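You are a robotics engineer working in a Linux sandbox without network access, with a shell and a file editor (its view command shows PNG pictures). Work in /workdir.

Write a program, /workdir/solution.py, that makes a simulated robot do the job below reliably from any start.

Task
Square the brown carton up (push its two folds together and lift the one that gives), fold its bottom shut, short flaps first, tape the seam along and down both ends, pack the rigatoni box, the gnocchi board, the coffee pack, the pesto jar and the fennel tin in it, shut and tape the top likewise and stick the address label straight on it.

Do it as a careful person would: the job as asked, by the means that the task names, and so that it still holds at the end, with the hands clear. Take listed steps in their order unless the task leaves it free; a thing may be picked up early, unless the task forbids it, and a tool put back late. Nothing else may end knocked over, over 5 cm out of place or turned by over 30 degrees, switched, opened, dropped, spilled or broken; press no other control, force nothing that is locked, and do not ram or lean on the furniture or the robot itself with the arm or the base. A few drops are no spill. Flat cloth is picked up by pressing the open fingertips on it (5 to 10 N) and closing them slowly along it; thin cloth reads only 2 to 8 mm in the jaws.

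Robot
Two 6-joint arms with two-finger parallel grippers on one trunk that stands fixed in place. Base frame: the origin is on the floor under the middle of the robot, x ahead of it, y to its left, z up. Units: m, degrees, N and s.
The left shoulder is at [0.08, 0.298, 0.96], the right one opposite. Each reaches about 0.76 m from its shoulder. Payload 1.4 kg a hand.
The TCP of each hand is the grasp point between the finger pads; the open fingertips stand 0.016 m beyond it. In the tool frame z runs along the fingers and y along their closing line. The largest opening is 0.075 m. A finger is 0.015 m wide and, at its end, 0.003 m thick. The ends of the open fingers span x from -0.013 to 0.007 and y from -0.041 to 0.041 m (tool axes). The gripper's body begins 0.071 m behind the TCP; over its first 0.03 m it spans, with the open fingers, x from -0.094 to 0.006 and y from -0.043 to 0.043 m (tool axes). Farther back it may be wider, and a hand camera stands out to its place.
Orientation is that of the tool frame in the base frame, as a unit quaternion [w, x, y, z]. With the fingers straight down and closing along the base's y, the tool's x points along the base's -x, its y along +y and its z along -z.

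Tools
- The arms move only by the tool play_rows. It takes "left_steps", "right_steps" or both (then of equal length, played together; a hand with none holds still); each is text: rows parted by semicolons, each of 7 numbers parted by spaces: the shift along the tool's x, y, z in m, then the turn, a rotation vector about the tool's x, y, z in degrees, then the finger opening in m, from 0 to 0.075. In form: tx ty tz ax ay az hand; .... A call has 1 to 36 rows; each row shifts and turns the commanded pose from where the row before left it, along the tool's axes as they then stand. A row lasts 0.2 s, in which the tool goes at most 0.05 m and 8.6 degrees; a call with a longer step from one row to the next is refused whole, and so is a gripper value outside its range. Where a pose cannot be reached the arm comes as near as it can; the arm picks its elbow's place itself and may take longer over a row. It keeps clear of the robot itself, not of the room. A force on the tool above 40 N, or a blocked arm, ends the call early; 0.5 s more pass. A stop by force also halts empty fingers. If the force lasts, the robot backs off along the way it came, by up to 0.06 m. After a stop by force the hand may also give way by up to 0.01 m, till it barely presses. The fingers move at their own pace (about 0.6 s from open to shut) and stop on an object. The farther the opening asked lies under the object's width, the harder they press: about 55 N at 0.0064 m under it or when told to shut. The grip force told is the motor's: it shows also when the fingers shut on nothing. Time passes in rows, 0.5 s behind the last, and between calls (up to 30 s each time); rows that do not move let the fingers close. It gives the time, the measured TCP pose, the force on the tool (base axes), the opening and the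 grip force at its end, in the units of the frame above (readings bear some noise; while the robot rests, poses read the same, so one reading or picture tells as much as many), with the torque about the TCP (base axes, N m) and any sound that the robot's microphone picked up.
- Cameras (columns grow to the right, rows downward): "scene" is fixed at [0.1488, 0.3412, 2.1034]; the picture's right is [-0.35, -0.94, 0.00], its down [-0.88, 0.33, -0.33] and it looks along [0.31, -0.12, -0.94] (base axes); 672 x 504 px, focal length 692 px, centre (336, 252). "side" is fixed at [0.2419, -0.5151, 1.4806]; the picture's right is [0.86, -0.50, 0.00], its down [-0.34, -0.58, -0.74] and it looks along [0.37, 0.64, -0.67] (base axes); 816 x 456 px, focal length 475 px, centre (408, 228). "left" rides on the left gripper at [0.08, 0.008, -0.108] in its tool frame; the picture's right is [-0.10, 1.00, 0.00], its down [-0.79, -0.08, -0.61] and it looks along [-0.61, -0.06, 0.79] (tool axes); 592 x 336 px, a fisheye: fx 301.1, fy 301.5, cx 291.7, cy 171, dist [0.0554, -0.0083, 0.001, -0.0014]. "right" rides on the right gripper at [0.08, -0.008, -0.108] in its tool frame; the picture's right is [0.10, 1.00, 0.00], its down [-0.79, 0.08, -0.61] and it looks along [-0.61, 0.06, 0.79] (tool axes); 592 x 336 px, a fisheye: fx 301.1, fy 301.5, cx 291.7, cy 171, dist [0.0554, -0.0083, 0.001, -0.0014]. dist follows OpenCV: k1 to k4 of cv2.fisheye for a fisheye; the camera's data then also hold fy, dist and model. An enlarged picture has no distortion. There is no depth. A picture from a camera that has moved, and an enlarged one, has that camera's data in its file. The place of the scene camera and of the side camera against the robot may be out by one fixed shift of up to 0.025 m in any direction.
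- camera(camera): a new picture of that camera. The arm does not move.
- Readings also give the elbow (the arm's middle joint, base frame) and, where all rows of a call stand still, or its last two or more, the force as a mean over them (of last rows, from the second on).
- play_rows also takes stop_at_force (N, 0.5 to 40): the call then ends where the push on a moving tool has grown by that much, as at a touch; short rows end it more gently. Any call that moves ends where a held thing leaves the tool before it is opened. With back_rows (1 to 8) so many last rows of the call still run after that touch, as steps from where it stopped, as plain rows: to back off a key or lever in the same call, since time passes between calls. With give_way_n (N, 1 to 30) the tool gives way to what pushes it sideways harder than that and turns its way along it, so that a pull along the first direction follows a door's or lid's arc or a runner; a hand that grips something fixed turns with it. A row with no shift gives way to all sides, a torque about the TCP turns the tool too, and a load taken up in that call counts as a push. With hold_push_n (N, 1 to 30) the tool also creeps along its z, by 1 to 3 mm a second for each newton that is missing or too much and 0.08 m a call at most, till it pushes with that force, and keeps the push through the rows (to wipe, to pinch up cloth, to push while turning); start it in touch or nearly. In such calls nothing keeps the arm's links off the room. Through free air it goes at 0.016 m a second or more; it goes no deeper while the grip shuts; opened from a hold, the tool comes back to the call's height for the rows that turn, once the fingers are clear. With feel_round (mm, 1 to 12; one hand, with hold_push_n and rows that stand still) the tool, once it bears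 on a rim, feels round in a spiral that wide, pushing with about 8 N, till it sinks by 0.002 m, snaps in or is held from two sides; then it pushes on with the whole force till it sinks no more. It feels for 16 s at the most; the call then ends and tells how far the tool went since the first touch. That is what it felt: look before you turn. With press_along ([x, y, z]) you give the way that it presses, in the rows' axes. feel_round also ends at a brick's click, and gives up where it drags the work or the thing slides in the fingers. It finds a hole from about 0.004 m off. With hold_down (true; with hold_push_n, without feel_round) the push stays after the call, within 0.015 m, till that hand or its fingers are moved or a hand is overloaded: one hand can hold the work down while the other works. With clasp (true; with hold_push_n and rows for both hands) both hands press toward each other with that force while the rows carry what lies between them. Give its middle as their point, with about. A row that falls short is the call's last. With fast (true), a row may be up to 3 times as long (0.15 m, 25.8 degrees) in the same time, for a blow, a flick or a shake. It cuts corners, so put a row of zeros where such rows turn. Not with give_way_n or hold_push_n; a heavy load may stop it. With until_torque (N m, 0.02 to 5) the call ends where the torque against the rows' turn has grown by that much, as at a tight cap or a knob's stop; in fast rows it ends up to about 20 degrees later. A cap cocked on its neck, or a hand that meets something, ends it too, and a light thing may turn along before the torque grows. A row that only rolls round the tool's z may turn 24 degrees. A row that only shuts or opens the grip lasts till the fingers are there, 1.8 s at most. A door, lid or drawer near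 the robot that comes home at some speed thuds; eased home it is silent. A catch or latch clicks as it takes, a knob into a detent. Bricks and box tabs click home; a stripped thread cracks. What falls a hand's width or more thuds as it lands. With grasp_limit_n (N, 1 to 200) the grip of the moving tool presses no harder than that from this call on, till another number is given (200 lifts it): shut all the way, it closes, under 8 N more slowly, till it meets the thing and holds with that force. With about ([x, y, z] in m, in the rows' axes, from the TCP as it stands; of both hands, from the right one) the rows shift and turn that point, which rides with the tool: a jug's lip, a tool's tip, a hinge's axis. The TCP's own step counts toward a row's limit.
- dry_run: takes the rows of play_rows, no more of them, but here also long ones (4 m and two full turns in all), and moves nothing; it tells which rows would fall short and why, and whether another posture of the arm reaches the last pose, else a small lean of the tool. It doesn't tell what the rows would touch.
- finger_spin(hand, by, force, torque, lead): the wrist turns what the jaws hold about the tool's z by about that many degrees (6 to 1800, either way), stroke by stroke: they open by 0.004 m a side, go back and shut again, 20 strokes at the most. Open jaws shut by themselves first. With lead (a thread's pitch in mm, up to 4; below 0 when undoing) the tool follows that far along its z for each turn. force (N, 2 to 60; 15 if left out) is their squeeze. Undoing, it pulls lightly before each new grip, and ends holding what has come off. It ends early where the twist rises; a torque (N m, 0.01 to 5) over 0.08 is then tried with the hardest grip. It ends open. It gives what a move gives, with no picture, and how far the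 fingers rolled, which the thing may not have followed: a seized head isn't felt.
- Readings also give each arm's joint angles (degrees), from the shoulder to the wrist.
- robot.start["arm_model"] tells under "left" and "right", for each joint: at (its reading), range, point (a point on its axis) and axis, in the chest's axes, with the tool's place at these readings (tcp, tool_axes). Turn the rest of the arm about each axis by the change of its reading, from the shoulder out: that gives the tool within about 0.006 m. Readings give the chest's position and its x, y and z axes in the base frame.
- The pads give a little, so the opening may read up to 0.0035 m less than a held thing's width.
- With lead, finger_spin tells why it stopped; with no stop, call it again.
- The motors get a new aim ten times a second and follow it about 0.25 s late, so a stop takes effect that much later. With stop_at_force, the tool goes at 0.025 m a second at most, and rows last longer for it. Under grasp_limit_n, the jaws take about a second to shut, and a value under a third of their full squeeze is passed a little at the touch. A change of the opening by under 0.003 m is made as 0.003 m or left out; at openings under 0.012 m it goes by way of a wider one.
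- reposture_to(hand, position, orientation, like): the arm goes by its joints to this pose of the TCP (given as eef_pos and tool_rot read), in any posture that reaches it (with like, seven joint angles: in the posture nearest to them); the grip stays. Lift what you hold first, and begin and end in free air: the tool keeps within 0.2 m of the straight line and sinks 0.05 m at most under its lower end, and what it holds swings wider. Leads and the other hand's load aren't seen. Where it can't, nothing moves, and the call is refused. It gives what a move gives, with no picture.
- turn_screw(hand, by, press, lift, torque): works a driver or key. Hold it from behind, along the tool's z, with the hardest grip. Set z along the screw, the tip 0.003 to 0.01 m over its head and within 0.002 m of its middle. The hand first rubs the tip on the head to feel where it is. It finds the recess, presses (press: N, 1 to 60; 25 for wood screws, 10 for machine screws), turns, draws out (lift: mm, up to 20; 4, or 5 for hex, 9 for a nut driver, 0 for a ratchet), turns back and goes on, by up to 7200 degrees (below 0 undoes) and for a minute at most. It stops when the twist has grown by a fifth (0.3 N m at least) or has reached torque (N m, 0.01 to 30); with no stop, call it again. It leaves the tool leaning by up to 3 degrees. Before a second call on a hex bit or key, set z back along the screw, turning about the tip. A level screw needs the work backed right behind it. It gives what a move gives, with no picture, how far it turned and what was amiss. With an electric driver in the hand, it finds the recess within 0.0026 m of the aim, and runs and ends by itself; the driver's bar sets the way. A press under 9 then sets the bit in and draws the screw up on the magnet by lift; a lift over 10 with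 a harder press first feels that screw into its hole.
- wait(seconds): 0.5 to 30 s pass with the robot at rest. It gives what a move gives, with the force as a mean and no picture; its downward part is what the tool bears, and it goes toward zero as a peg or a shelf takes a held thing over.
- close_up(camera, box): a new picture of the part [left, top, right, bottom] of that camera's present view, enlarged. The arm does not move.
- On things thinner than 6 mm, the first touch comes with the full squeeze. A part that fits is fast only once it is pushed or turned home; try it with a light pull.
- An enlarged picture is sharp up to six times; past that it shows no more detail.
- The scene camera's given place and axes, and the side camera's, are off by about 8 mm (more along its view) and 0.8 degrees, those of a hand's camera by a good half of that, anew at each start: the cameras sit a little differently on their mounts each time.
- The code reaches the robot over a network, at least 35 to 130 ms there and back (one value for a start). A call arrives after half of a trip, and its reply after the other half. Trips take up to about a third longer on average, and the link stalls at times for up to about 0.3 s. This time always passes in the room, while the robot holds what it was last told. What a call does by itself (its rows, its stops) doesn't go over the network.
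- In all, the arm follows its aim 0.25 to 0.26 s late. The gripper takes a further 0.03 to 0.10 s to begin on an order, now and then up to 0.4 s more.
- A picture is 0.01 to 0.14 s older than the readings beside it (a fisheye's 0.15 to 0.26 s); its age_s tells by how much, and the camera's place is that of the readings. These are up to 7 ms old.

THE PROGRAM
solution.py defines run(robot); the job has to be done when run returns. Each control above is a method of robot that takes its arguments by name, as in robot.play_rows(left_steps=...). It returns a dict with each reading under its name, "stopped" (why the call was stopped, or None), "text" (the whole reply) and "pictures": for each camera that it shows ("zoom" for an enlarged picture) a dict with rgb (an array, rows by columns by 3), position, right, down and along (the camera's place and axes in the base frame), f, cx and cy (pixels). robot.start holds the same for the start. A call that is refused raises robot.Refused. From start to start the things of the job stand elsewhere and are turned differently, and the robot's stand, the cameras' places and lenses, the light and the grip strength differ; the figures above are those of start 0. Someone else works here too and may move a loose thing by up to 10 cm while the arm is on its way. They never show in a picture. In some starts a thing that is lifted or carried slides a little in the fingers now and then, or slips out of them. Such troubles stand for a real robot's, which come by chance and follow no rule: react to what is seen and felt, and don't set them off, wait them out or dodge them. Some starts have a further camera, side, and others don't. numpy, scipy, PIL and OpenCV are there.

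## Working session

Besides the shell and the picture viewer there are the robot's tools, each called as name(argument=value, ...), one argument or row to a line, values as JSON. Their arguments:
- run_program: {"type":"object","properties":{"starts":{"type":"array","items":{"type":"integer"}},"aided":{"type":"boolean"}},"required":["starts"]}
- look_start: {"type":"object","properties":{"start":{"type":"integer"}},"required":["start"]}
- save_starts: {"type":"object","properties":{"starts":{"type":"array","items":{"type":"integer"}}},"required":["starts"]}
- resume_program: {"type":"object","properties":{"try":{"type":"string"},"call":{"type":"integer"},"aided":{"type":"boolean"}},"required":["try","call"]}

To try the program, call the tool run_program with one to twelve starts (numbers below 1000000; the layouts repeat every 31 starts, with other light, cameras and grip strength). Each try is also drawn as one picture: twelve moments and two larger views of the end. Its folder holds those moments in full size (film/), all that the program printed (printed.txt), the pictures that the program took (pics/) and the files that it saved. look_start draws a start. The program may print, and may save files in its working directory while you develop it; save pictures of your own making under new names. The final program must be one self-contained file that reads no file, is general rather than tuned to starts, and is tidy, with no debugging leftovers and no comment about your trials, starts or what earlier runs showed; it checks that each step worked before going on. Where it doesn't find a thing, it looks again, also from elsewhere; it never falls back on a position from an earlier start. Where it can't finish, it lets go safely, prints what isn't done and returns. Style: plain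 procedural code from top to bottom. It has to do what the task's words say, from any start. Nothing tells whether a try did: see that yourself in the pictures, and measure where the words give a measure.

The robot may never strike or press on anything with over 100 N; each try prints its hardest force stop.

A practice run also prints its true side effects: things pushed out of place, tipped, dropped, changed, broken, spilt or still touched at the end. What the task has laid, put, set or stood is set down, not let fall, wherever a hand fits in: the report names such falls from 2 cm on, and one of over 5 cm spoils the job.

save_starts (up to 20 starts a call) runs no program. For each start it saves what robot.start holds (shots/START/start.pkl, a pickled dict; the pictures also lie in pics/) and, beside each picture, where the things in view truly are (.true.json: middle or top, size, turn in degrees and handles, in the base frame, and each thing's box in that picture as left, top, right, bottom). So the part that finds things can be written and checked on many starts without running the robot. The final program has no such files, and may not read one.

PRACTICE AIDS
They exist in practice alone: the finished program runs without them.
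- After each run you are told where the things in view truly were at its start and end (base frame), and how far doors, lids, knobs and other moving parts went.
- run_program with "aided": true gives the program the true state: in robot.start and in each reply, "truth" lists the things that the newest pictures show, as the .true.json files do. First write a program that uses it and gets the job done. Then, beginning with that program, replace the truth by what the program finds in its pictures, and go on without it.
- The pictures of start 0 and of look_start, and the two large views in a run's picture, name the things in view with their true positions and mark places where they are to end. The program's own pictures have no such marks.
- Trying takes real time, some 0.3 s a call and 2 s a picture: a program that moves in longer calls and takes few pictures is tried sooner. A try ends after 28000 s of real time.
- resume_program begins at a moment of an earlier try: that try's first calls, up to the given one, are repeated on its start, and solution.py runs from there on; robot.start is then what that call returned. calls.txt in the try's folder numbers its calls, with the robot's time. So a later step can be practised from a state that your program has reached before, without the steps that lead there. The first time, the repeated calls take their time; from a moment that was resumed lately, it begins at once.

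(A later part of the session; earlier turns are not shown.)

run_program(
  starts=[140,126,128,129,130,132,133,135,136,137,138,139],
)

```text
start 140: the program ran to its end; ended at 103 s after 70 calls; force stops 0; side effects: none; picture: runs/079_start140/film.png
truly, at the start (base frame, m): rigatoni box middle [0.504, -0.177, 0.761], turned -166.0 degrees; brown carton inside top [0.212, -0.184, 0.828], turned -133.0 degrees; gnocchi board middle [0.622, -0.067, 0.748], turned -2.0 degrees; coffee pack middle [0.327, -0.455, 0.76], turned -22.0 degrees; pesto jar middle [0.398, -0.084, 0.766], turned -112.0 degrees; fennel tin middle [0.283, 0.02, 0.76], turned -90.0 degrees; address label middle [0.253, -0.574, 0.815], turned -153.0 degrees; brown carton left bottom flap middle [0.202, -0.127, 0.749], turned to 0.0 degrees (shut 90.0, open 0.0); brown carton left top flap middle [0.342, -0.256, 0.749], turned to 0.0 degrees (shut 90.0, open 0.0); brown carton front top flap middle [0.321, -0.285, 0.742], turned to 0.0 degrees (shut 90.0, open 0.0); brown carton left wall middle [0.272, -0.192, 0.749], turned to 2.0 degrees (shut 90.0, open 0.0); brown carton front bottom flap middle [0.176, -0.15, 0.742], turned to 0.0 degrees (shut 90.0, open 0.0); brown carton back top flap middle [0.205, -0.409, 0.752], turned to 0.0 degrees (shut 90.0, open 0.0); brown carton back wall middle [0.133, -0.342, 0.752], turned to 178.0 degrees (shut 90.0, open 0.0); brown carton right top flap middle [0.179, -0.433, 0.745], turned to -0.0 degrees (shut 90.0, open 0.0); brown carton right wall middle [0.109, -0.368, 0.745], turned to 2.0 degrees (shut 90.0, open 0.0)
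truly, at the end (base frame, m): brown carton middle [0.248, -0.218, 0.742], turned -133.0 degrees; rigatoni box middle [0.504, -0.177, 0.761], turned -166.0 degrees; brown carton inside top [0.212, -0.184, 0.828], turned -133.0 degrees; gnocchi board middle [0.622, -0.067, 0.748], turned -2.0 degrees; coffee pack middle [0.327, -0.455, 0.76], turned -22.0 degrees; pesto jar middle [0.398, -0.084, 0.766], turned -112.0 degrees; fennel tin middle [0.283, 0.02, 0.76], turned -90.0 degrees; address label middle [0.253, -0.574, 0.815], turned -153.0 degrees; brown carton back wall middle [0.133, -0.342, 0.752], turned to 178.0 degrees (shut 90.0, open 0.0); brown carton back bottom flap middle [0.06, -0.275, 0.752], turned to 0.0 degrees (shut 90.0, open 0.0); brown carton right wall middle [0.109, -0.368, 0.745], turned to 2.0 degrees (shut 90.0, open 0.0); brown carton back top flap middle [0.205, -0.409, 0.752], turned to 0.0 degrees (shut 90.0, open 0.0); brown carton left wall middle [0.272, -0.192, 0.749], turned to 2.0 degrees (shut 90.0, open 0.0); brown carton front bottom flap middle [0.176, -0.15, 0.742], turned to 0.0 degrees (shut 90.0, open 0.0); brown carton right top flap middle [0.179, -0.433, 0.745], turned to -0.0 degrees (shut 90.0, open 0.0); brown carton left bottom flap middle [0.202, -0.127, 0.749], turned to 0.0 degrees (shut 90.0, open 0.0)
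truly, parts that move: brown carton left bottom flap turns from 90 (shut) to 0 (open) degrees: 0 at the start, 0 to 0 on the way, 0 at the end; brown carton left top flap turns from 90 (shut) to 0 (open) degrees: 0 at the start, 0 to 0 on the way, 0 at the end; brown carton front top flap turns from 90 (shut) to 0 (open) degrees: 0 at the start, 0 to 0 on the way, 0 at the end; brown carton left wall turns from 90 (shut) to 0 (open) degrees: 2 at the start, 2 to 2 on the way, 2 at the end; brown carton front bottom flap turns from 90 (shut) to 0 (open) degrees: 0 at the start, 0 to 0 on the way, 0 at the end; brown carton back top flap turns from 90 (shut) to 0 (open) degrees: 0 at the start, 0 to 0 on the way, 0 at the end; brown carton back wall turns from 90 (shut) to 0 (open) degrees: 178 at the start, 178 to 178 on the way, 178 at the end; brown carton right top flap turns from 90 (shut) to 0 (open) degrees: -0 at the start, -0 to -0 on the way, -0 at the end
Stopped: stopped in row 9 (left hand): the arm was blocked (hand on something outside); the commanded pose is now the measured one
Not done (stopped in row 3 (left hand): the arm was blocked (forearm on something outside); the commanded pose is now the measured one): squaring the carton up, standing it bottom up, folding the bottom, taping the bottom, turning it over, packing, folding the top, taping the top, sticking the label on.

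start 126: the program ran to its end; ended at 1097 s after 583 calls; force stops 0; side effects: none; picture: runs/079_start126/film.png
truly, at the start (base frame, m): brown carton middle [0.456, -0.049, 0.742], turned -77.0 degrees; rigatoni box middle [0.374, 0.235, 0.761], turned 13.0 degrees; brown carton inside top [0.408, -0.061, 0.828], turned -77.0 degrees; gnocchi board middle [0.398, 0.373, 0.748], turned -45.0 degrees; coffee pack middle [0.521, 0.235, 0.76], turned -77.0 degrees; pesto jar middle [0.655, 0.243, 0.766], turned 39.0 degrees; fennel tin middle [0.527, 0.429, 0.76], turned 86.0 degrees; address label middle [0.735, -0.213, 0.815], turned -58.0 degrees; brown carton right bottom flap middle [0.411, -0.27, 0.745], turned to -0.0 degrees (shut 90.0, open 0.0); red tape gun middle [0.489, -0.416, 0.769], turned 10.0 degrees; brown carton back bottom flap middle [0.399, -0.237, 0.752], turned to 0.0 degrees (shut 90.0, open 0.0); brown carton back wall middle [0.496, -0.214, 0.752], turned to 178.0 degrees (shut 90.0, open 0.0); brown carton left bottom flap middle [0.355, -0.037, 0.749], turned to 0.0 degrees (shut 90.0, open 0.0); brown carton left wall middle [0.448, -0.015, 0.749], turned to 2.0 degrees (shut 90.0, open 0.0); brown carton front bottom flap middle [0.36, -0.072, 0.742], turned to 0.0 degrees (shut 90.0, open 0.0); brown carton left top flap middle [0.54, 0.007, 0.749], turned to 0.0 degrees (shut 90.0, open 0.0)
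truly, at the end (base frame, m): brown carton middle [0.549, -0.056, 0.797], turned -104.0 degrees; rigatoni box middle [0.507, -0.071, 0.768], turned -107.0 degrees; brown carton inside top [0.464, -0.035, 0.748], turned -104.0 degrees; gnocchi board middle [0.437, -0.053, 0.755], turned -104.0 degrees; coffee pack middle [0.439, -0.05, 0.783], turned -104.0 degrees; pesto jar middle [0.459, 0.035, 0.774], turned 73.0 degrees; fennel tin middle [0.525, 0.02, 0.767], turned 21.0 degrees; address label middle [0.504, -0.046, 0.855], turned -13.0 degrees; brown carton right top flap middle [0.445, -0.112, 0.849], turned to 89.9 degrees (shut 90.0, open 0.0); brown carton right wall middle [0.435, -0.154, 0.797], turned to 89.8 degrees (shut 90.0, open 0.0); brown carton back top flap middle [0.422, -0.025, 0.853], turned to 90.2 degrees (shut 90.0, open 0.0); brown carton back wall middle [0.38, -0.015, 0.797], turned to 90.2 degrees (shut 90.0, open 0.0); brown carton right bottom flap middle [0.445, -0.112, 0.745], turned to 89.7 degrees (shut 90.0, open 0.0); brown carton left top flap middle [0.483, 0.041, 0.849], turned to 89.9 degrees (shut 90.0, open 0.0); brown carton left wall middle [0.493, 0.083, 0.797], turned to 89.8 degrees (shut 90.0, open 0.0); brown carton front top flap middle [0.507, -0.045, 0.853], turned to 90.2 degrees (shut 90.0, open 0.0)
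truly, parts that move: brown carton right bottom flap turns from 90 (shut) to 0 (open) degrees: -0 at the start, -0 to 118.4 on the way, 89.7 at the end; brown carton back bottom flap turns from 90 (shut) to 0 (open) degrees: 0 at the start, 0 to 90.3 on the way, 90 at the end; brown carton back wall turns from 90 (shut) to 0 (open) degrees: 178 at the start, 45 to 178 on the way, 90.2 at the end; brown carton left bottom flap turns from 90 (shut) to 0 (open) degrees: 0 at the start, 0 to 117 on the way, 89.7 at the end; brown carton left wall turns from 90 (shut) to 0 (open) degrees: 2 at the start, 2 to 135 on the way, 89.8 at the end; brown carton front bottom flap turns from 90 (shut) to 0 (open) degrees: 0 at the start, 0 to 90.3 on the way, 90 at the end; brown carton left top flap turns from 90 (shut) to 0 (open) degrees: 0 at the start, 0 to 121.2 on the way, 89.9 at the end; brown carton front top flap turns from 90 (shut) to 0 (open) degrees: 0 at the start, -8.8 to 90.3 on the way, 90.2 at the end
Stopped: stopped in row 23 (right hand): the held thing left the tool; the commanded pose is now the measured one

start 128: the program ran to its end; ended at 1162 s after 595 calls; force stops 0; side effects: none; picture: runs/079_start128/film.png
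truly, at the start (base frame, m): brown carton middle [0.384, 0.064, 0.742], turned -94.0 degrees; rigatoni box middle [0.603, 0.278, 0.761], turned 72.0 degrees; brown carton inside top [0.334, 0.067, 0.828], turned -94.0 degrees; gnocchi board middle [0.373, 0.404, 0.748], turned 76.0 degrees; coffee pack middle [0.591, -0.049, 0.76], turned 176.0 degrees; pesto jar middle [0.583, 0.465, 0.766], turned 62.0 degrees; fennel tin middle [0.32, 0.289, 0.76], turned -2.0 degrees; address label middle [0.738, -0.242, 0.815], turned -79.0 degrees; brown carton back bottom flap middle [0.273, -0.099, 0.752], turned to 0.0 degrees (shut 90.0, open 0.0); brown carton right bottom flap middle [0.274, -0.134, 0.745], turned to -0.0 degrees (shut 90.0, open 0.0); brown carton back wall middle [0.372, -0.106, 0.752], turned to 178.0 degrees (shut 90.0, open 0.0); brown carton front bottom flap middle [0.285, 0.071, 0.742], turned to 0.0 degrees (shut 90.0, open 0.0); brown carton left bottom flap middle [0.292, 0.105, 0.749], turned to 0.0 degrees (shut 90.0, open 0.0); brown carton right wall middle [0.369, -0.141, 0.745], turned to 2.0 degrees (shut 90.0, open 0.0); brown carton left wall middle [0.386, 0.099, 0.749], turned to 2.0 degrees (shut 90.0, open 0.0); brown carton back top flap middle [0.47, -0.113, 0.752], turned to 0.0 degrees (shut 90.0, open 0.0)
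truly, at the end (base frame, m): brown carton middle [0.545, -0.017, 0.797], turned -103.0 degrees; rigatoni box middle [0.507, -0.034, 0.768], turned -104.0 degrees; brown carton inside top [0.461, 0.002, 0.748], turned -103.0 degrees; gnocchi board middle [0.438, -0.019, 0.755], turned -103.0 degrees; coffee pack middle [0.436, -0.02, 0.783], turned 78.0 degrees; pesto jar middle [0.456, 0.065, 0.774], turned 14.0 degrees; fennel tin middle [0.521, 0.057, 0.767], turned 70.0 degrees; address label middle [0.499, -0.005, 0.856], turned -12.0 degrees; brown carton right wall middle [0.434, -0.117, 0.797], turned to 89.9 degrees (shut 90.0, open 0.0); brown carton right top flap middle [0.443, -0.075, 0.849], turned to 89.9 degrees (shut 90.0, open 0.0); brown carton back wall middle [0.376, 0.02, 0.797], turned to 90.1 degrees (shut 90.0, open 0.0); brown carton back top flap middle [0.418, 0.011, 0.853], turned to 90.2 degrees (shut 90.0, open 0.0); red tape gun middle [0.448, -0.404, 0.769], turned 13.0 degrees; brown carton left top flap middle [0.478, 0.078, 0.849], turned to 89.9 degrees (shut 90.0, open 0.0); brown carton left wall middle [0.487, 0.121, 0.797], turned to 89.9 degrees (shut 90.0, open 0.0); brown carton right bottom flap middle [0.443, -0.075, 0.745], turned to 89.7 degrees (shut 90.0, open 0.0)
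truly, parts that move: brown carton back bottom flap turns from 90 (shut) to 0 (open) degrees: 0 at the start, 0 to 90.3 on the way, 90 at the end; brown carton right bottom flap turns from 90 (shut) to 0 (open) degrees: -0 at the start, -0 to 115.2 on the way, 89.7 at the end; brown carton back wall turns from 90 (shut) to 0 (open) degrees: 178 at the start, 45 to 178 on the way, 90.1 at the end; brown carton front bottom flap turns from 90 (shut) to 0 (open) degrees: 0 at the start, 0 to 90.3 on the way, 90 at the end; brown carton left bottom flap turns from 90 (shut) to 0 (open) degrees: 0 at the start, 0 to 119.7 on the way, 89.7 at the end; brown carton right wall turns from 90 (shut) to 0 (open) degrees: 2 at the start, 2 to 135 on the way, 89.9 at the end; brown carton left wall turns from 90 (shut) to 0 (open) degrees: 2 at the start, 2 to 135 on the way, 89.9 at the end; brown carton back top flap turns from 90 (shut) to 0 (open) degrees: 0 at the start, -13.3 to 90.3 on the way, 90.2 at the end
Stopped: stopped in row 3 (left hand): the held thing left the tool; the commanded pose is now the measured one

start 129: the program ran to its end; ended at 1191 s after 625 calls; force stops 1, the hardest at 40 N; side effects: none; picture: runs/079_start129/film.png
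truly, at the start (base frame, m): brown carton middle [0.411, -0.04, 0.742], turned -81.0 degrees; rigatoni box middle [0.316, 0.289, 0.761], turned 110.0 degrees; brown carton inside top [0.362, -0.048, 0.828], turned -81.0 degrees; gnocchi board middle [0.551, 0.234, 0.748], turned 78.0 degrees; coffee pack middle [0.479, 0.403, 0.76], turned 135.0 degrees; pesto jar middle [0.35, 0.148, 0.766], turned -111.0 degrees; fennel tin middle [0.453, 0.223, 0.76], turned -18.0 degrees; address label middle [0.717, -0.269, 0.815], turned -60.0 degrees; brown carton front bottom flap middle [0.313, -0.055, 0.742], turned to 0.0 degrees (shut 90.0, open 0.0); brown carton left bottom flap middle [0.312, -0.02, 0.749], turned to 0.0 degrees (shut 90.0, open 0.0); brown carton left wall middle [0.405, -0.005, 0.749], turned to 2.0 degrees (shut 90.0, open 0.0); brown carton back bottom flap middle [0.339, -0.223, 0.752], turned to 0.0 degrees (shut 90.0, open 0.0); brown carton back wall middle [0.437, -0.208, 0.752], turned to 178.0 degrees (shut 90.0, open 0.0); brown carton left top flap middle [0.499, 0.009, 0.749], turned to 0.0 degrees (shut 90.0, open 0.0); brown carton front top flap middle [0.508, -0.025, 0.742], turned to 0.0 degrees (shut 90.0, open 0.0); brown carton back top flap middle [0.534, -0.193, 0.752], turned to 0.0 degrees (shut 90.0, open 0.0)
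truly, at the end (base frame, m): brown carton middle [0.555, -0.063, 0.797], turned -104.0 degrees; rigatoni box middle [0.513, -0.075, 0.768], turned 75.0 degrees; brown carton inside top [0.471, -0.042, 0.748], turned -104.0 degrees; gnocchi board middle [0.449, -0.055, 0.794], turned 77.0 degrees; coffee pack middle [0.448, -0.058, 0.766], turned 77.0 degrees; pesto jar middle [0.537, 0.011, 0.774], turned -90.0 degrees; fennel tin middle [0.468, 0.029, 0.767], turned 42.0 degrees; address label middle [0.509, -0.051, 0.855], turned -14.0 degrees; brown carton right top flap middle [0.452, -0.119, 0.849], turned to 89.9 degrees (shut 90.0, open 0.0); brown carton right wall middle [0.442, -0.161, 0.797], turned to 89.7 degrees (shut 90.0, open 0.0); red tape gun middle [0.403, -0.469, 0.769], turned 13.0 degrees; brown carton back top flap middle [0.428, -0.032, 0.853], turned to 90.2 degrees (shut 90.0, open 0.0); brown carton back wall middle [0.386, -0.022, 0.797], turned to 90.3 degrees (shut 90.0, open 0.0); brown carton left top flap middle [0.489, 0.034, 0.849], turned to 89.9 degrees (shut 90.0, open 0.0); brown carton left wall middle [0.499, 0.076, 0.797], turned to 89.7 degrees (shut 90.0, open 0.0); brown carton front top flap middle [0.513, -0.052, 0.853], turned to 90.2 degrees (shut 90.0, open 0.0)
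truly, parts that move: brown carton front bottom flap turns from 90 (shut) to 0 (open) degrees: 0 at the start, 0 to 90.3 on the way, 90 at the end; brown carton left bottom flap turns from 90 (shut) to 0 (open) degrees: 0 at the start, 0 to 116.2 on the way, 89.7 at the end; brown carton left wall turns from 90 (shut) to 0 (open) degrees: 2 at the start, 2 to 135 on the way, 89.7 at the end; brown carton back bottom flap turns from 90 (shut) to 0 (open) degrees: 0 at the start, 0 to 90.3 on the way, 90 at the end; brown carton back wall turns from 90 (shut) to 0 (open) degrees: 178 at the start, 45 to 178 on the way, 90.3 at the end; brown carton left top flap turns from 90 (shut) to 0 (open) degrees: 0 at the start, 0 to 118.5 on the way, 89.9 at the end; brown carton front top flap turns from 90 (shut) to 0 (open) degrees: 0 at the start, -11.3 to 90.3 on the way, 90.2 at the end; brown carton back top flap turns from 90 (shut) to 0 (open) degrees: 0 at the start, -13.7 to 90.3 on the way, 90.2 at the end
Stopped: stopped in row 23 (right hand): the held thing left the tool; the commanded pose is now the measured one
Stopped: stopped in row 3 (left hand): the force on the tool passed its limit at 40 N (the readings are from after the stop); the commanded pose is now the measured one

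start 130: the program ran to its end; ended at 1117 s after 581 calls; force stops 0; side effects: none; picture: runs/079_start130/film.png
truly, at the start (base frame, m): brown carton middle [0.47, -0.111, 0.742], turned -114.0 degrees; rigatoni box middle [0.415, 0.199, 0.761], turned -72.0 degrees; brown carton inside top [0.425, -0.091, 0.828], turned -114.0 degrees; gnocchi board middle [0.556, 0.33, 0.748], turned 3.0 degrees; coffee pack middle [0.301, 0.316, 0.76], turned -29.0 degrees; pesto jar middle [0.47, 0.079, 0.766], turned 148.0 degrees; fennel tin middle [0.558, 0.22, 0.76], turned 62.0 degrees; address label middle [0.731, -0.326, 0.815], turned -105.0 degrees; brown carton back bottom flap middle [0.312, -0.227, 0.752], turned to 0.0 degrees (shut 90.0, open 0.0); brown carton front bottom flap middle [0.38, -0.072, 0.742], turned to 0.0 degrees (shut 90.0, open 0.0); brown carton right bottom flap middle [0.301, -0.261, 0.745], turned to -0.0 degrees (shut 90.0, open 0.0); brown carton left bottom flap middle [0.397, -0.041, 0.749], turned to 0.0 degrees (shut 90.0, open 0.0); brown carton back wall middle [0.402, -0.267, 0.752], turned to 178.0 degrees (shut 90.0, open 0.0); brown carton left wall middle [0.484, -0.079, 0.749], turned to 2.0 degrees (shut 90.0, open 0.0); brown carton back top flap middle [0.493, -0.306, 0.752], turned to 0.0 degrees (shut 90.0, open 0.0); brown carton front top flap middle [0.561, -0.151, 0.742], turned to 0.0 degrees (shut 90.0, open 0.0)
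truly, at the end (base frame, m): brown carton middle [0.529, -0.048, 0.797], turned -107.0 degrees; rigatoni box middle [0.421, -0.04, 0.768], turned -106.0 degrees; brown carton inside top [0.446, -0.023, 0.748], turned -107.0 degrees; gnocchi board middle [0.418, -0.04, 0.797], turned -106.0 degrees; coffee pack middle [0.487, -0.053, 0.766], turned 71.0 degrees; pesto jar middle [0.515, 0.026, 0.774], turned -160.0 degrees; fennel tin middle [0.445, 0.048, 0.767], turned 97.0 degrees; address label middle [0.494, -0.03, 0.855], turned -17.0 degrees; brown carton right wall middle [0.411, -0.139, 0.797], turned to 89.9 degrees (shut 90.0, open 0.0); brown carton right top flap middle [0.423, -0.098, 0.849], turned to 89.9 degrees (shut 90.0, open 0.0); brown carton back top flap middle [0.404, -0.01, 0.853], turned to 90.2 degrees (shut 90.0, open 0.0); brown carton back wall middle [0.363, 0.002, 0.797], turned to 90.1 degrees (shut 90.0, open 0.0); brown carton left top flap middle [0.469, 0.053, 0.849], turned to 89.9 degrees (shut 90.0, open 0.0); brown carton left wall middle [0.481, 0.094, 0.797], turned to 89.9 degrees (shut 90.0, open 0.0); brown carton front top flap middle [0.488, -0.035, 0.853], turned to 90.2 degrees (shut 90.0, open 0.0); red tape gun middle [0.438, -0.506, 0.769], turned 9.0 degrees
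truly, parts that move: brown carton back bottom flap turns from 90 (shut) to 0 (open) degrees: 0 at the start, 0 to 90.3 on the way, 90 at the end; brown carton front bottom flap turns from 90 (shut) to 0 (open) degrees: 0 at the start, 0 to 90.3 on the way, 90 at the end; brown carton right bottom flap turns from 90 (shut) to 0 (open) degrees: -0 at the start, -0 to 118.5 on the way, 89.7 at the end; brown carton left bottom flap turns from 90 (shut) to 0 (open) degrees: 0 at the start, 0 to 116 on the way, 89.7 at the end; brown carton back wall turns from 90 (shut) to 0 (open) degrees: 178 at the start, 45 to 178 on the way, 90.1 at the end; brown carton left wall turns from 90 (shut) to 0 (open) degrees: 2 at the start, 2 to 135 on the way, 89.9 at the end; brown carton back top flap turns from 90 (shut) to 0 (open) degrees: 0 at the start, -12.8 to 90.3 on the way, 90.2 at the end; brown carton front top flap turns from 90 (shut) to 0 (open) degrees: 0 at the start, -9 to 90.3 on the way, 90.2 at the end

start 132: the program ran to its end; ended at 1138 s after 604 calls; force stops 0; side effects: none; picture: runs/079_start132/film.png
truly, at the start (base frame, m): rigatoni box middle [0.367, 0.259, 0.761], turned 108.0 degrees; brown carton inside top [0.36, -0.095, 0.828], turned -90.0 degrees; gnocchi board middle [0.6, 0.081, 0.748], turned 179.0 degrees; coffee pack middle [0.478, 0.122, 0.76], turned -81.0 degrees; pesto jar middle [0.651, -0.061, 0.766], turned 5.0 degrees; fennel tin middle [0.588, 0.353, 0.76], turned -11.0 degrees; address label middle [0.635, -0.35, 0.815], turned -90.0 degrees; brown carton back bottom flap middle [0.311, -0.265, 0.752], turned to 0.0 degrees (shut 90.0, open 0.0); brown carton back wall middle [0.41, -0.265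, 0.752], turned to 178.0 degrees (shut 90.0, open 0.0); brown carton front bottom flap middle [0.311, -0.095, 0.742], turned to 0.0 degrees (shut 90.0, open 0.0); brown carton left bottom flap middle [0.315, -0.06, 0.749], turned to 0.0 degrees (shut 90.0, open 0.0); brown carton left wall middle [0.41, -0.06, 0.749], turned to 2.0 degrees (shut 90.0, open 0.0); brown carton back top flap middle [0.509, -0.265, 0.752], turned to 0.0 degrees (shut 90.0, open 0.0); brown carton front top flap middle [0.509, -0.095, 0.742], turned to 0.0 degrees (shut 90.0, open 0.0); brown carton left top flap middle [0.505, -0.06, 0.749], turned to 0.0 degrees (shut 90.0, open 0.0); red tape gun middle [0.439, -0.516, 0.769], turned 10.0 degrees
truly, at the end (base frame, m): brown carton middle [0.546, -0.051, 0.797], turned -102.0 degrees; rigatoni box middle [0.5, -0.068, 0.768], turned 74.0 degrees; brown carton inside top [0.462, -0.033, 0.748], turned -102.0 degrees; gnocchi board middle [0.437, -0.049, 0.794], turned 78.0 degrees; coffee pack middle [0.433, -0.051, 0.766], turned -102.0 degrees; pesto jar middle [0.456, 0.036, 0.774], turned 90.0 degrees; fennel tin middle [0.521, 0.02, 0.767], turned 14.0 degrees; address label middle [0.502, -0.034, 0.855], turned -13.0 degrees; brown carton right top flap middle [0.445, -0.11, 0.849], turned to 89.9 degrees (shut 90.0, open 0.0); brown carton right wall middle [0.435, -0.152, 0.797], turned to 89.9 degrees (shut 90.0, open 0.0); brown carton back top flap middle [0.419, -0.024, 0.853], turned to 90.1 degrees (shut 90.0, open 0.0); brown carton back wall middle [0.377, -0.015, 0.797], turned to 90.1 degrees (shut 90.0, open 0.0); brown carton left top flap middle [0.478, 0.044, 0.849], turned to 89.9 degrees (shut 90.0, open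 0.0); brown carton left wall middle [0.487, 0.086, 0.797], turned to 89.9 degrees (shut 90.0, open 0.0); red tape gun middle [0.436, -0.512, 0.769], turned 11.0 degrees; brown carton front top flap middle [0.504, -0.042, 0.853], turned to 90.2 degrees (shut 90.0, open 0.0)
truly, parts that move: brown carton back bottom flap turns from 90 (shut) to 0 (open) degrees: 0 at the start, 0 to 90.3 on the way, 90 at the end; brown carton back wall turns from 90 (shut) to 0 (open) degrees: 178 at the start, 45 to 178 on the way, 90.1 at the end; brown carton front bottom flap turns from 90 (shut) to 0 (open) degrees: 0 at the start, 0 to 90.3 on the way, 90 at the end; brown carton left bottom flap turns from 90 (shut) to 0 (open) degrees: 0 at the start, 0 to 115.9 on the way, 89.7 at the end; brown carton left wall turns from 90 (shut) to 0 (open) degrees: 2 at the start, 2 to 135 on the way, 89.9 at the end; brown carton back top flap turns from 90 (shut) to 0 (open) degrees: 0 at the start, -13.7 to 90.3 on the way, 90.1 at the end; brown carton front top flap turns from 90 (shut) to 0 (open) degrees: 0 at the start, -9.6 to 90.3 on the way, 90.2 at the end; brown carton left top flap turns from 90 (shut) to 0 (open) degrees: 0 at the start, 0 to 115.7 on the way, 89.9 at the end
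Stopped: the pesto jar is not where it was seen

start 133: the program ran to its end; ended at 1111 s after 592 calls; force stops 0; side effects: none; picture: runs/079_start133/film.png
truly, at the start (base frame, m): brown carton middle [0.41, -0.045, 0.742], turned -90.0 degrees; rigatoni box middle [0.591, 0.324, 0.761], turned 10.0 degrees; brown carton inside top [0.36, -0.045, 0.828], turned -90.0 degrees; gnocchi board middle [0.455, 0.44, 0.748], turned 12.0 degrees; coffee pack middle [0.386, 0.341, 0.76], turned -20.0 degrees; pesto jar middle [0.605, 0.144, 0.766], turned 67.0 degrees; fennel tin middle [0.623, 0.008, 0.76], turned -145.0 degrees; address label middle [0.635, -0.3, 0.815], turned -90.0 degrees; brown carton left bottom flap middle [0.315, -0.01, 0.749], turned to 0.0 degrees (shut 90.0, open 0.0); brown carton left wall middle [0.41, -0.01, 0.749], turned to 2.0 degrees (shut 90.0, open 0.0); brown carton front bottom flap middle [0.311, -0.045, 0.742], turned to 0.0 degrees (shut 90.0, open 0.0); red tape gun middle [0.439, -0.466, 0.769], turned 10.0 degrees; brown carton right bottom flap middle [0.315, -0.25, 0.745], turned to -0.0 degrees (shut 90.0, open 0.0); brown carton back bottom flap middle [0.311, -0.215, 0.752], turned to 0.0 degrees (shut 90.0, open 0.0); brown carton left top flap middle [0.505, -0.01, 0.749], turned to 0.0 degrees (shut 90.0, open 0.0); brown carton back wall middle [0.41, -0.215, 0.752], turned to 178.0 degrees (shut 90.0, open 0.0)
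truly, at the end (base frame, m): brown carton middle [0.559, -0.051, 0.797], turned -103.0 degrees; rigatoni box middle [0.444, -0.057, 0.784], turned -104.0 degrees; brown carton inside top [0.475, -0.031, 0.748], turned -103.0 degrees; gnocchi board middle [0.446, -0.055, 0.755], turned -104.0 degrees; coffee pack middle [0.518, -0.063, 0.766], turned -105.0 degrees; pesto jar middle [0.539, 0.034, 0.774], turned 113.0 degrees; fennel tin middle [0.469, 0.043, 0.774], turned 177.0 degrees; address label middle [0.514, -0.04, 0.855], turned -13.0 degrees; brown carton right top flap middle [0.456, -0.108, 0.849], turned to 89.9 degrees (shut 90.0, open 0.0); brown carton right wall middle [0.446, -0.15, 0.797], turned to 89.8 degrees (shut 90.0, open 0.0); brown carton back top flap middle [0.432, -0.021, 0.853], turned to 90.2 degrees (shut 90.0, open 0.0); brown carton back wall middle [0.39, -0.011, 0.797], turned to 90.2 degrees (shut 90.0, open 0.0); red tape gun middle [0.439, -0.46, 0.769], turned 12.0 degrees; brown carton left top flap middle [0.493, 0.045, 0.849], turned to 89.9 degrees (shut 90.0, open 0.0); brown carton left wall middle [0.503, 0.087, 0.797], turned to 89.8 degrees (shut 90.0, open 0.0); brown carton front top flap middle [0.517, -0.041, 0.853], turned to 90.2 degrees (shut 90.0, open 0.0)
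truly, parts that move: brown carton left bottom flap turns from 90 (shut) to 0 (open) degrees: 0 at the start, 0 to 117.7 on the way, 89.7 at the end; brown carton left wall turns from 90 (shut) to 0 (open) degrees: 2 at the start, 2 to 135 on the way, 89.8 at the end; brown carton front bottom flap turns from 90 (shut) to 0 (open) degrees: 0 at the start, 0 to 90.3 on the way, 90 at the end; brown carton right bottom flap turns from 90 (shut) to 0 (open) degrees: -0 at the start, -0 to 118.6 on the way, 89.7 at the end; brown carton back bottom flap turns from 90 (shut) to 0 (open) degrees: 0 at the start, 0 to 90.3 on the way, 90 at the end; brown carton left top flap turns from 90 (shut) to 0 (open) degrees: 0 at the start, 0 to 117.8 on the way, 89.9 at the end; brown carton back wall turns from 90 (shut) to 0 (open) degrees: 178 at the start, 45 to 178 on the way, 90.2 at the end; brown carton back top flap turns from 90 (shut) to 0 (open) degrees: 0 at the start, -14.1 to 90.3 on the way, 90.2 at the end
Stopped: the fennel tin is not where it was seen

start 135: the program ran to its end; ended at 1188 s after 614 calls; force stops 0; side effects: none; picture: runs/079_start135/film.png
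truly, at the start (base frame, m): brown carton middle [0.46, 0.055, 0.742], turned -90.0 degrees; rigatoni box middle [0.422, 0.464, 0.761], turned 96.0 degrees; brown carton inside top [0.41, 0.055, 0.828], turned -90.0 degrees; gnocchi board middle [0.649, 0.255, 0.748], turned -138.0 degrees; coffee pack middle [0.635, 0.397, 0.76], turned -99.0 degrees; pesto jar middle [0.368, 0.305, 0.766], turned -78.0 degrees; fennel tin middle [0.498, 0.319, 0.76], turned 101.0 degrees; address label middle [0.685, -0.2, 0.815], turned -90.0 degrees; brown carton back bottom flap middle [0.361, -0.115, 0.752], turned to 0.0 degrees (shut 90.0, open 0.0); brown carton right bottom flap middle [0.365, -0.15, 0.745], turned to -0.0 degrees (shut 90.0, open 0.0); brown carton front bottom flap middle [0.361, 0.055, 0.742], turned to 0.0 degrees (shut 90.0, open 0.0); brown carton left bottom flap middle [0.365, 0.09, 0.749], turned to 0.0 degrees (shut 90.0, open 0.0); brown carton back wall middle [0.46, -0.115, 0.752], turned to 178.0 degrees (shut 90.0, open 0.0); brown carton right wall middle [0.46, -0.15, 0.745], turned to 2.0 degrees (shut 90.0, open 0.0); brown carton left wall middle [0.46, 0.09, 0.749], turned to 2.0 degrees (shut 90.0, open 0.0); brown carton back top flap middle [0.559, -0.115, 0.752], turned to 0.0 degrees (shut 90.0, open 0.0)
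truly, at the end (base frame, m): brown carton middle [0.443, -0.002, 0.797], turned -104.0 degrees; brown carton inside top [0.359, 0.02, 0.748], turned -104.0 degrees; gnocchi board middle [0.328, 0.002, 0.795], turned 76.0 degrees; coffee pack middle [0.327, -0.002, 0.767], turned 77.0 degrees; fennel tin middle [0.354, 0.094, 0.767], turned 124.0 degrees; address label middle [0.402, 0.011, 0.855], turned -14.0 degrees; brown carton right wall middle [0.329, -0.098, 0.797], turned to 89.9 degrees (shut 90.0, open 0.0); brown carton right top flap middle [0.34, -0.057, 0.849], turned to 90.0 degrees (shut 90.0, open 0.0); brown carton left top flap middle [0.378, 0.096, 0.849], turned to 90.0 degrees (shut 90.0, open 0.0); brown carton back top flap middle [0.317, 0.03, 0.853], turned to 90.2 degrees (shut 90.0, open 0.0); brown carton left wall middle [0.389, 0.138, 0.797], turned to 89.9 degrees (shut 90.0, open 0.0); brown carton back wall middle [0.275, 0.041, 0.797], turned to 90.1 degrees (shut 90.0, open 0.0); brown carton right bottom flap middle [0.34, -0.057, 0.745], turned to 89.7 degrees (shut 90.0, open 0.0); brown carton left bottom flap middle [0.378, 0.096, 0.745], turned to 89.7 degrees (shut 90.0, open 0.0); brown carton front top flap middle [0.401, 0.009, 0.853], turned to 90.2 degrees (shut 90.0, open 0.0); brown carton back bottom flap middle [0.317, 0.03, 0.742], turned to 90.0 degrees (shut 90.0, open 0.0)
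truly, parts that move: brown carton back bottom flap turns from 90 (shut) to 0 (open) degrees: 0 at the start, 0 to 90.3 on the way, 90 at the end; brown carton right bottom flap turns from 90 (shut) to 0 (open) degrees: -0 at the start, -0 to 113.9 on the way, 89.7 at the end; brown carton front bottom flap turns from 90 (shut) to 0 (open) degrees: 0 at the start, 0 to 90.3 on the way, 90 at the end; brown carton left bottom flap turns from 90 (shut) to 0 (open) degrees: 0 at the start, 0 to 117.5 on the way, 89.7 at the end; brown carton back wall turns from 90 (shut) to 0 (open) degrees: 178 at the start, 45 to 178 on the way, 90.1 at the end; brown carton right wall turns from 90 (shut) to 0 (open) degrees: 2 at the start, 2 to 135 on the way, 89.9 at the end; brown carton left wall turns from 90 (shut) to 0 (open) degrees: 2 at the start, 2 to 135 on the way, 89.9 at the end; brown carton back top flap turns from 90 (shut) to 0 (open) degrees: 0 at the start, -13.5 to 90.3 on the way, 90.2 at the end

start 136: the program ran to its end; ended at 1148 s after 615 calls; force stops 0; side effects: none; picture: runs/079_start136/film.png
truly, at the start (base frame, m): brown carton middle [0.424, -0.096, 0.742], turned -84.0 degrees; rigatoni box middle [0.628, 0.295, 0.761], turned 133.0 degrees; brown carton inside top [0.375, -0.101, 0.828], turned -84.0 degrees; gnocchi board middle [0.408, 0.353, 0.748], turned -166.0 degrees; coffee pack middle [0.618, 0.135, 0.76], turned -126.0 degrees; pesto jar middle [0.665, -0.054, 0.766], turned -176.0 degrees; fennel tin middle [0.473, 0.201, 0.76], turned 58.0 degrees; address label middle [0.797, -0.295, 0.815], turned -123.0 degrees; brown carton left bottom flap middle [0.326, -0.071, 0.749], turned to 0.0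 degrees (shut 90.0, open 0.0); brown carton front bottom flap middle [0.326, -0.107, 0.742], turned to 0.0 degrees (shut 90.0, open 0.0); brown carton left wall middle [0.42, -0.061, 0.749], turned to 2.0 degrees (shut 90.0, open 0.0); brown carton back bottom flap middle [0.344, -0.275, 0.752], turned to 0.0 degrees (shut 90.0, open 0.0); brown carton back wall middle [0.443, -0.265, 0.752], turned to 178.0 degrees (shut 90.0, open 0.0); brown carton right bottom flap middle [0.352, -0.31, 0.745], turned to -0.0 degrees (shut 90.0, open 0.0); brown carton left top flap middle [0.514, -0.05, 0.749], turned to 0.0 degrees (shut 90.0, open 0.0); brown carton front top flap middle [0.522, -0.085, 0.742], turned to 0.0 degrees (shut 90.0, open 0.0)
truly, at the end (base frame, m): brown carton middle [0.54, -0.002, 0.797], turned -104.0 degrees; rigatoni box middle [0.495, -0.019, 0.768], turned 75.0 degrees; brown carton inside top [0.456, 0.018, 0.748], turned -104.0 degrees; gnocchi board middle [0.424, -0.003, 0.755], turned 77.0 degrees; coffee pack middle [0.426, 0.0, 0.783], turned -103.0 degrees; pesto jar middle [0.448, 0.092, 0.774], turned -117.0 degrees; fennel tin middle [0.514, 0.07, 0.767], turned 98.0 degrees; address label middle [0.486, 0.015, 0.855], turned -15.0 degrees; brown carton back wall middle [0.371, 0.038, 0.797], turned to 90.3 degrees (shut 90.0, open 0.0); brown carton right wall middle [0.427, -0.1, 0.797], turned to 89.7 degrees (shut 90.0, open 0.0); brown carton back top flap middle [0.413, 0.028, 0.853], turned to 90.2 degrees (shut 90.0, open 0.0); brown carton right top flap middle [0.437, -0.058, 0.849], turned to 89.9 degrees (shut 90.0, open 0.0); brown carton left top flap middle [0.474, 0.095, 0.849], turned to 89.9 degrees (shut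 90.0, open 0.0); brown carton left wall middle [0.484, 0.137, 0.797], turned to 89.7 degrees (shut 90.0, open 0.0); brown carton right bottom flap middle [0.437, -0.058, 0.745], turned to 89.7 degrees (shut 90.0, open 0.0); brown carton back bottom flap middle [0.413, 0.028, 0.742], turned to 90.0 degrees (shut 90.0, open 0.0)
truly, parts that move: brown carton left bottom flap turns from 90 (shut) to 0 (open) degrees: 0 at the start, 0 to 114.3 on the way, 89.7 at the end; brown carton front bottom flap turns from 90 (shut) to 0 (open) degrees: 0 at the start, 0 to 90.3 on the way, 90 at the end; brown carton left wall turns from 90 (shut) to 0 (open) degrees: 2 at the start, 2 to 135 on the way, 89.7 at the end; brown carton back bottom flap turns from 90 (shut) to 0 (open) degrees: 0 at the start, 0 to 90.3 on the way, 90 at the end; brown carton back wall turns from 90 (shut) to 0 (open) degrees: 178 at the start, 45 to 178 on the way, 90.3 at the end; brown carton right bottom flap turns from 90 (shut) to 0 (open) degrees: -0 at the start, -0 to 118.1 on the way, 89.7 at the end; brown carton left top flap turns from 90 (shut) to 0 (open) degrees: 0 at the start, 0 to 116.4 on the way, 89.9 at the end; brown carton front top flap turns from 90 (shut) to 0 (open) degrees: 0 at the start, 0 to 90.3 on the way, 90.2 at the end
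Stopped: stopped in row 7 (right hand): the held thing left the tool; the commanded pose is now the measured one

start 137: the program ran to its end; ended at 1135 s after 584 calls; force stops 0; side effects: none; picture: runs/079_start137/film.png
truly, at the start (base frame, m): brown carton middle [0.474, -0.026, 0.742], turned -79.0 degrees; rigatoni box middle [0.342, 0.19, 0.761], turned -87.0 degrees; brown carton inside top [0.425, -0.035, 0.828], turned -79.0 degrees; gnocchi board middle [0.484, 0.462, 0.748], turned -173.0 degrees; coffee pack middle [0.616, 0.366, 0.76], turned 23.0 degrees; pesto jar middle [0.57, 0.205, 0.766], turned -112.0 degrees; fennel tin middle [0.399, 0.363, 0.76], turned 102.0 degrees; address label middle [0.763, -0.204, 0.815], turned -67.0 degrees; brown carton left bottom flap middle [0.374, -0.008, 0.749], turned to 0.0 degrees (shut 90.0, open 0.0); brown carton front bottom flap middle [0.377, -0.044, 0.742], turned to 0.0 degrees (shut 90.0, open 0.0); brown carton left wall middle [0.468, 0.009, 0.749], turned to 2.0 degrees (shut 90.0, open 0.0); brown carton back bottom flap middle [0.408, -0.211, 0.752], turned to 0.0 degrees (shut 90.0, open 0.0); brown carton right bottom flap middle [0.418, -0.245, 0.745], turned to -0.0 degrees (shut 90.0, open 0.0); brown carton back wall middle [0.505, -0.193, 0.752], turned to 178.0 degrees (shut 90.0, open 0.0); brown carton left top flap middle [0.561, 0.026, 0.749], turned to 0.0 degrees (shut 90.0, open 0.0); brown carton front top flap middle [0.571, -0.008, 0.742], turned to 0.0 degrees (shut 90.0, open 0.0)
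truly, at the end (base frame, m): brown carton middle [0.529, -0.042, 0.797], turned -102.0 degrees; rigatoni box middle [0.49, -0.055, 0.768], turned 75.0 degrees; brown carton inside top [0.445, -0.023, 0.748], turned -102.0 degrees; gnocchi board middle [0.417, -0.046, 0.755], turned 78.0 degrees; coffee pack middle [0.418, -0.043, 0.783], turned -101.0 degrees; pesto jar middle [0.437, 0.048, 0.774], turned -75.0 degrees; address label middle [0.485, -0.033, 0.855], turned -13.0 degrees; brown carton right wall middle [0.418, -0.143, 0.797], turned to 89.6 degrees (shut 90.0, open 0.0); brown carton right top flap middle [0.427, -0.101, 0.849], turned to 90.0 degrees (shut 90.0, open 0.0); brown carton back top flap middle [0.402, -0.015, 0.853], turned to 90.2 degrees (shut 90.0, open 0.0); brown carton back wall middle [0.359, -0.006, 0.797], turned to 90.4 degrees (shut 90.0, open 0.0); brown carton left top flap middle [0.461, 0.053, 0.849], turned to 90.0 degrees (shut 90.0, open 0.0); brown carton left wall middle [0.47, 0.095, 0.797], turned to 89.6 degrees (shut 90.0, open 0.0); red tape gun middle [0.454, -0.407, 0.769], turned 13.0 degrees; brown carton right bottom flap middle [0.427, -0.101, 0.745], turned to 89.7 degrees (shut 90.0, open 0.0); brown carton front top flap middle [0.487, -0.033, 0.853], turned to 90.2 degrees (shut 90.0, open 0.0)
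truly, parts that move: brown carton left bottom flap turns from 90 (shut) to 0 (open) degrees: 0 at the start, 0 to 116.2 on the way, 89.7 at the end; brown carton front bottom flap turns from 90 (shut) to 0 (open) degrees: 0 at the start, 0 to 90.3 on the way, 90 at the end; brown carton left wall turns from 90 (shut) to 0 (open) degrees: 2 at the start, 2 to 135 on the way, 89.6 at the end; brown carton back bottom flap turns from 90 (shut) to 0 (open) degrees: 0 at the start, 0 to 90.3 on the way, 90 at the end; brown carton right bottom flap turns from 90 (shut) to 0 (open) degrees: -0 at the start, -0 to 118.6 on the way, 89.7 at the end; brown carton back wall turns from 90 (shut) to 0 (open) degrees: 178 at the start, 45 to 178 on the way, 90.4 at the end; brown carton left top flap turns from 90 (shut) to 0 (open) degrees: 0 at the start, 0 to 119.8 on the way, 90 at the end; brown carton front top flap turns from 90 (shut) to 0 (open) degrees: 0 at the start, 0 to 90.3 on the way, 90.2 at the end

start 138: the program ran to its end; ended at 1259 s after 665 calls; force stops 0; side effects: none; picture: runs/079_start138/film.png
truly, at the start (base frame, m): brown carton middle [0.474, 0.041, 0.742], turned -84.0 degrees; rigatoni box middle [0.462, 0.321, 0.761], turned -91.0 degrees; brown carton inside top [0.425, 0.036, 0.828], turned -84.0 degrees; gnocchi board middle [0.69, 0.194, 0.748], turned -21.0 degrees; coffee pack middle [0.657, 0.316, 0.76], turned -80.0 degrees; pesto jar middle [0.467, 0.461, 0.766], turned -75.0 degrees; fennel tin middle [0.558, 0.473, 0.76], turned 50.0 degrees; address label middle [0.818, -0.253, 0.815], turned -104.0 degrees; brown carton back bottom flap middle [0.392, -0.137, 0.752], turned to 0.0 degrees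 (shut 90.0, open 0.0); brown carton left bottom flap middle [0.376, 0.067, 0.749], turned to 0.0 degrees (shut 90.0, open 0.0); brown carton front bottom flap middle [0.376, 0.032, 0.742], turned to 0.0 degrees (shut 90.0, open 0.0); brown carton right bottom flap middle [0.4, -0.172, 0.745], turned to -0.0 degrees (shut 90.0, open 0.0); brown carton left wall middle [0.471, 0.076, 0.749], turned to 2.0 degrees (shut 90.0, open 0.0); brown carton back wall middle [0.491, -0.128, 0.752], turned to 178.0 degrees (shut 90.0, open 0.0); brown carton left top flap middle [0.565, 0.085, 0.749], turned to 0.0 degrees (shut 90.0, open 0.0); brown carton right wall middle [0.494, -0.163, 0.745], turned to 2.0 degrees (shut 90.0, open 0.0)
truly, at the end (base frame, m): brown carton middle [0.553, -0.037, 0.797], turned -103.0 degrees; rigatoni box middle [0.506, -0.053, 0.768], turned 75.0 degrees; brown carton inside top [0.468, -0.017, 0.748], turned -103.0 degrees; gnocchi board middle [0.441, -0.034, 0.794], turned -102.0 degrees; coffee pack middle [0.439, -0.035, 0.766], turned -103.0 degrees; pesto jar middle [0.531, 0.036, 0.774], turned -130.0 degrees; fennel tin middle [0.46, 0.051, 0.767], turned -12.0 degrees; address label middle [0.51, -0.026, 0.855], turned -13.0 degrees; brown carton right wall middle [0.441, -0.136, 0.797], turned to 89.7 degrees (shut 90.0, open 0.0); brown carton right top flap middle [0.45, -0.094, 0.849], turned to 89.9 degrees (shut 90.0, open 0.0); brown carton back top flap middle [0.425, -0.008, 0.853], turned to 90.2 degrees (shut 90.0, open 0.0); brown carton back wall middle [0.383, 0.001, 0.797], turned to 90.3 degrees (shut 90.0, open 0.0); brown carton left top flap middle [0.485, 0.059, 0.849], turned to 89.9 degrees (shut 90.0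, open 0.0); brown carton right bottom flap middle [0.45, -0.094, 0.745], turned to 89.7 degrees (shut 90.0, open 0.0); brown carton left wall middle [0.495, 0.101, 0.797], turned to 89.7 degrees (shut 90.0, open 0.0); brown carton front top flap middle [0.511, -0.027, 0.853], turned to 90.2 degrees (shut 90.0, open 0.0)
truly, parts that move: brown carton back bottom flap turns from 90 (shut) to 0 (open) degrees: 0 at the start, 0 to 90.3 on the way, 90 at the end; brown carton left bottom flap turns from 90 (shut) to 0 (open) degrees: 0 at the start, 0 to 118 on the way, 89.7 at the end; brown carton front bottom flap turns from 90 (shut) to 0 (open) degrees: 0 at the start, 0 to 90.3 on the way, 90 at the end; brown carton right bottom flap turns from 90 (shut) to 0 (open) degrees: -0 at the start, -0 to 118.6 on the way, 89.7 at the end; brown carton left wall turns from 90 (shut) to 0 (open) degrees: 2 at the start, 2 to 135 on the way, 89.7 at the end; brown carton back wall turns from 90 (shut) to 0 (open) degrees: 178 at the start, 45 to 178 on the way, 90.3 at the end; brown carton left top flap turns from 90 (shut) to 0 (open) degrees: 0 at the start, 0 to 120.3 on the way, 89.9 at the end; brown carton right wall turns from 90 (shut) to 0 (open) degrees: 2 at the start, 2 to 135 on the way, 89.7 at the end
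Stopped: stopped in row 1 (right hand): the held thing left the tool; the commanded pose is now the measured one
Stopped: stopped in row 4 (right hand): the held thing left the tool; the commanded pose is now the measured one
Stopped: the fingers did not get round the gnocchi board

start 139: the program ran to its end; ended at 1030 s after 537 calls; force stops 0; side effects: none; picture: runs/079_start139/film.png
truly, at the start (base frame, m): brown carton middle [0.468, -0.075, 0.742], turned -99.0 degrees; rigatoni box middle [0.386, 0.316, 0.761], turned -46.0 degrees; brown carton inside top [0.419, -0.068, 0.828], turned -99.0 degrees; gnocchi board middle [0.59, 0.198, 0.748], turned 91.0 degrees; coffee pack middle [0.497, 0.15, 0.76], turned -122.0 degrees; pesto jar middle [0.332, 0.204, 0.766], turned -19.0 degrees; fennel tin middle [0.493, 0.292, 0.76], turned 89.0 degrees; address label middle [0.707, -0.294, 0.815], turned -96.0 degrees; brown carton back bottom flap middle [0.345, -0.229, 0.752], turned to 0.0 degrees (shut 90.0, open 0.0); brown carton front bottom flap middle [0.37, -0.061, 0.742], turned to 0.0 degrees (shut 90.0, open 0.0); brown carton left bottom flap middle [0.379, -0.027, 0.749], turned to 0.0 degrees (shut 90.0, open 0.0); brown carton right bottom flap middle [0.343, -0.264, 0.745], turned to -0.0 degrees (shut 90.0, open 0.0); brown carton back wall middle [0.442, -0.243, 0.752], turned to 178.0 degrees (shut 90.0, open 0.0); brown carton left wall middle [0.473, -0.041, 0.749], turned to 2.0 degrees (shut 90.0, open 0.0); brown carton right wall middle [0.437, -0.278, 0.745], turned to 2.0 degrees (shut 90.0, open 0.0); brown carton back top flap middle [0.54, -0.258, 0.752], turned to 0.0 degrees (shut 90.0, open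 0.0)
truly, at the end (base frame, m): brown carton middle [0.511, -0.179, 0.797], turned -86.0 degrees; rigatoni box middle [0.476, -0.202, 0.768], turned -90.0 degrees; brown carton inside top [0.424, -0.184, 0.748], turned -86.0 degrees; gnocchi board middle [0.407, -0.203, 0.794], turned -87.0 degrees; coffee pack middle [0.408, -0.203, 0.766], turned 94.0 degrees; pesto jar middle [0.275, 0.296, 0.766], turned -21.0 degrees; fennel tin middle [0.467, -0.112, 0.767], turned 135.0 degrees; address label middle [0.707, -0.294, 0.815], turned -96.0 degrees; brown carton back top flap middle [0.338, -0.191, 0.896], turned to 1.0 degrees (shut 90.0, open 0.0); brown carton back wall middle [0.338, -0.191, 0.797], turned to 90.3 degrees (shut 90.0, open 0.0); brown carton right top flap middle [0.432, -0.306, 0.892], turned to 0.0 degrees (shut 90.0, open 0.0); brown carton right wall middle [0.432, -0.306, 0.797], turned to 89.7 degrees (shut 90.0, open 0.0); brown carton left top flap middle [0.416, -0.062, 0.892], turned to -1.5 degrees (shut 90.0, open 0.0); brown carton back bottom flap middle [0.381, -0.188, 0.742], turned to 90.1 degrees (shut 90.0, open 0.0); brown carton right bottom flap middle [0.429, -0.263, 0.746], turned to 89.9 degrees (shut 90.0, open 0.0); brown carton front top flap middle [0.511, -0.179, 0.896], turned to 0.5 degrees (shut 90.0, open 0.0)
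truly, parts that move: brown carton back bottom flap turns from 90 (shut) to 0 (open) degrees: 0 at the start, 0 to 90.3 on the way, 90.1 at the end; brown carton front bottom flap turns from 90 (shut) to 0 (open) degrees: 0 at the start, 0 to 90.3 on the way, 90.1 at the end; brown carton left bottom flap turns from 90 (shut) to 0 (open) degrees: 0 at the start, 0 to 117.1 on the way, 89.9 at the end; brown carton right bottom flap turns from 90 (shut) to 0 (open) degrees: -0 at the start, -0 to 117.2 on the way, 89.9 at the end; brown carton back wall turns from 90 (shut) to 0 (open) degrees: 178 at the start, 45 to 178 on the way, 90.3 at the end; brown carton left wall turns from 90 (shut) to 0 (open) degrees: 2 at the start, 2 to 135 on the way, 89.7 at the end; brown carton right wall turns from 90 (shut) to 0 (open) degrees: 2 at the start, 2 to 135 on the way, 89.7 at the end; brown carton back top flap turns from 90 (shut) to 0 (open) degrees: 0 at the start, -3.6 to 1.6 on the way, 1 at the end
Stopped: the pesto jar is not where it was seen
Stopped: out of reach
Stopped: out of reach
Stopped: out of reach
Stopped: out of reach
Stopped: out of reach
Stopped: out of reach
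Stopped: out of reach
Not done (not packed: pesto jar): packing, folding the top, taping the top, sticking the label on.
```

```bash
cd /workdir; md5sum solution.py; ls runs | tail -15; cat runs/079_start139/printed.txt; ls runs/079_start139 runs/079_start139/film; tail -30 runs/079_start139/calls.txt | cut -c1-200
```

```text
521cb352fd5e8481280f7e97385293a8  solution.py
076_start146
077_start119
078_start119
079_start126
079_start128
079_start129
079_start130
079_start132
079_start133
079_start135
079_start136
079_start137
079_start138
079_start139
079_start140
Stopped: the pesto jar is not where it was seen
Stopped: out of reach
Stopped: out of reach
Stopped: out of reach
Stopped: out of reach
Stopped: out of reach
Stopped: out of reach
Stopped: out of reach
Not done (not packed: pesto jar): packing, folding the top, taping the top, sticking the label on.
runs/079_start139:
calls.txt
film
film.png
pics
printed.txt
solution.py

runs/079_start139/film:
00_0s.png
01_48s.png
02_122s.png
03_193s.png
04_294s.png
05_445s.png
06_574s.png
07_658s.png
08_731s.png
09_834s.png
10_966s.png
11_1030s.png
508 971.4 s play_rows
509 973.0 s play_rows
510 973.1 s camera
511 975.5 s play_rows
512 978.0 s play_rows
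513 979.2 s play_rows
514 984.5 s play_rows
515 985.7 s play_rows
516 987.5 s play_rows
517 988.7 s play_rows
518 990.7 s play_rows
519 993.9 s play_rows
520 994.0 s camera
521 994.3 s close_up
522 998.1 s play_rows
523 1000.3 s play_rows
524 1000.4 s camera
525 1002.8 s play_rows
526 1005.4 s play_rows
527 1006.5 s play_rows
528 1008.7 s play_rows
529 1014.4 s play_rows
530 1017.0 s play_rows
531 1018.5 s play_rows
532 1019.7 s play_rows
533 1020.9 s play_rows
534 1023.8 s play_rows
535 1028.0 s play_rows
536 1028.2 s camera
537 1029.8 s wait
```

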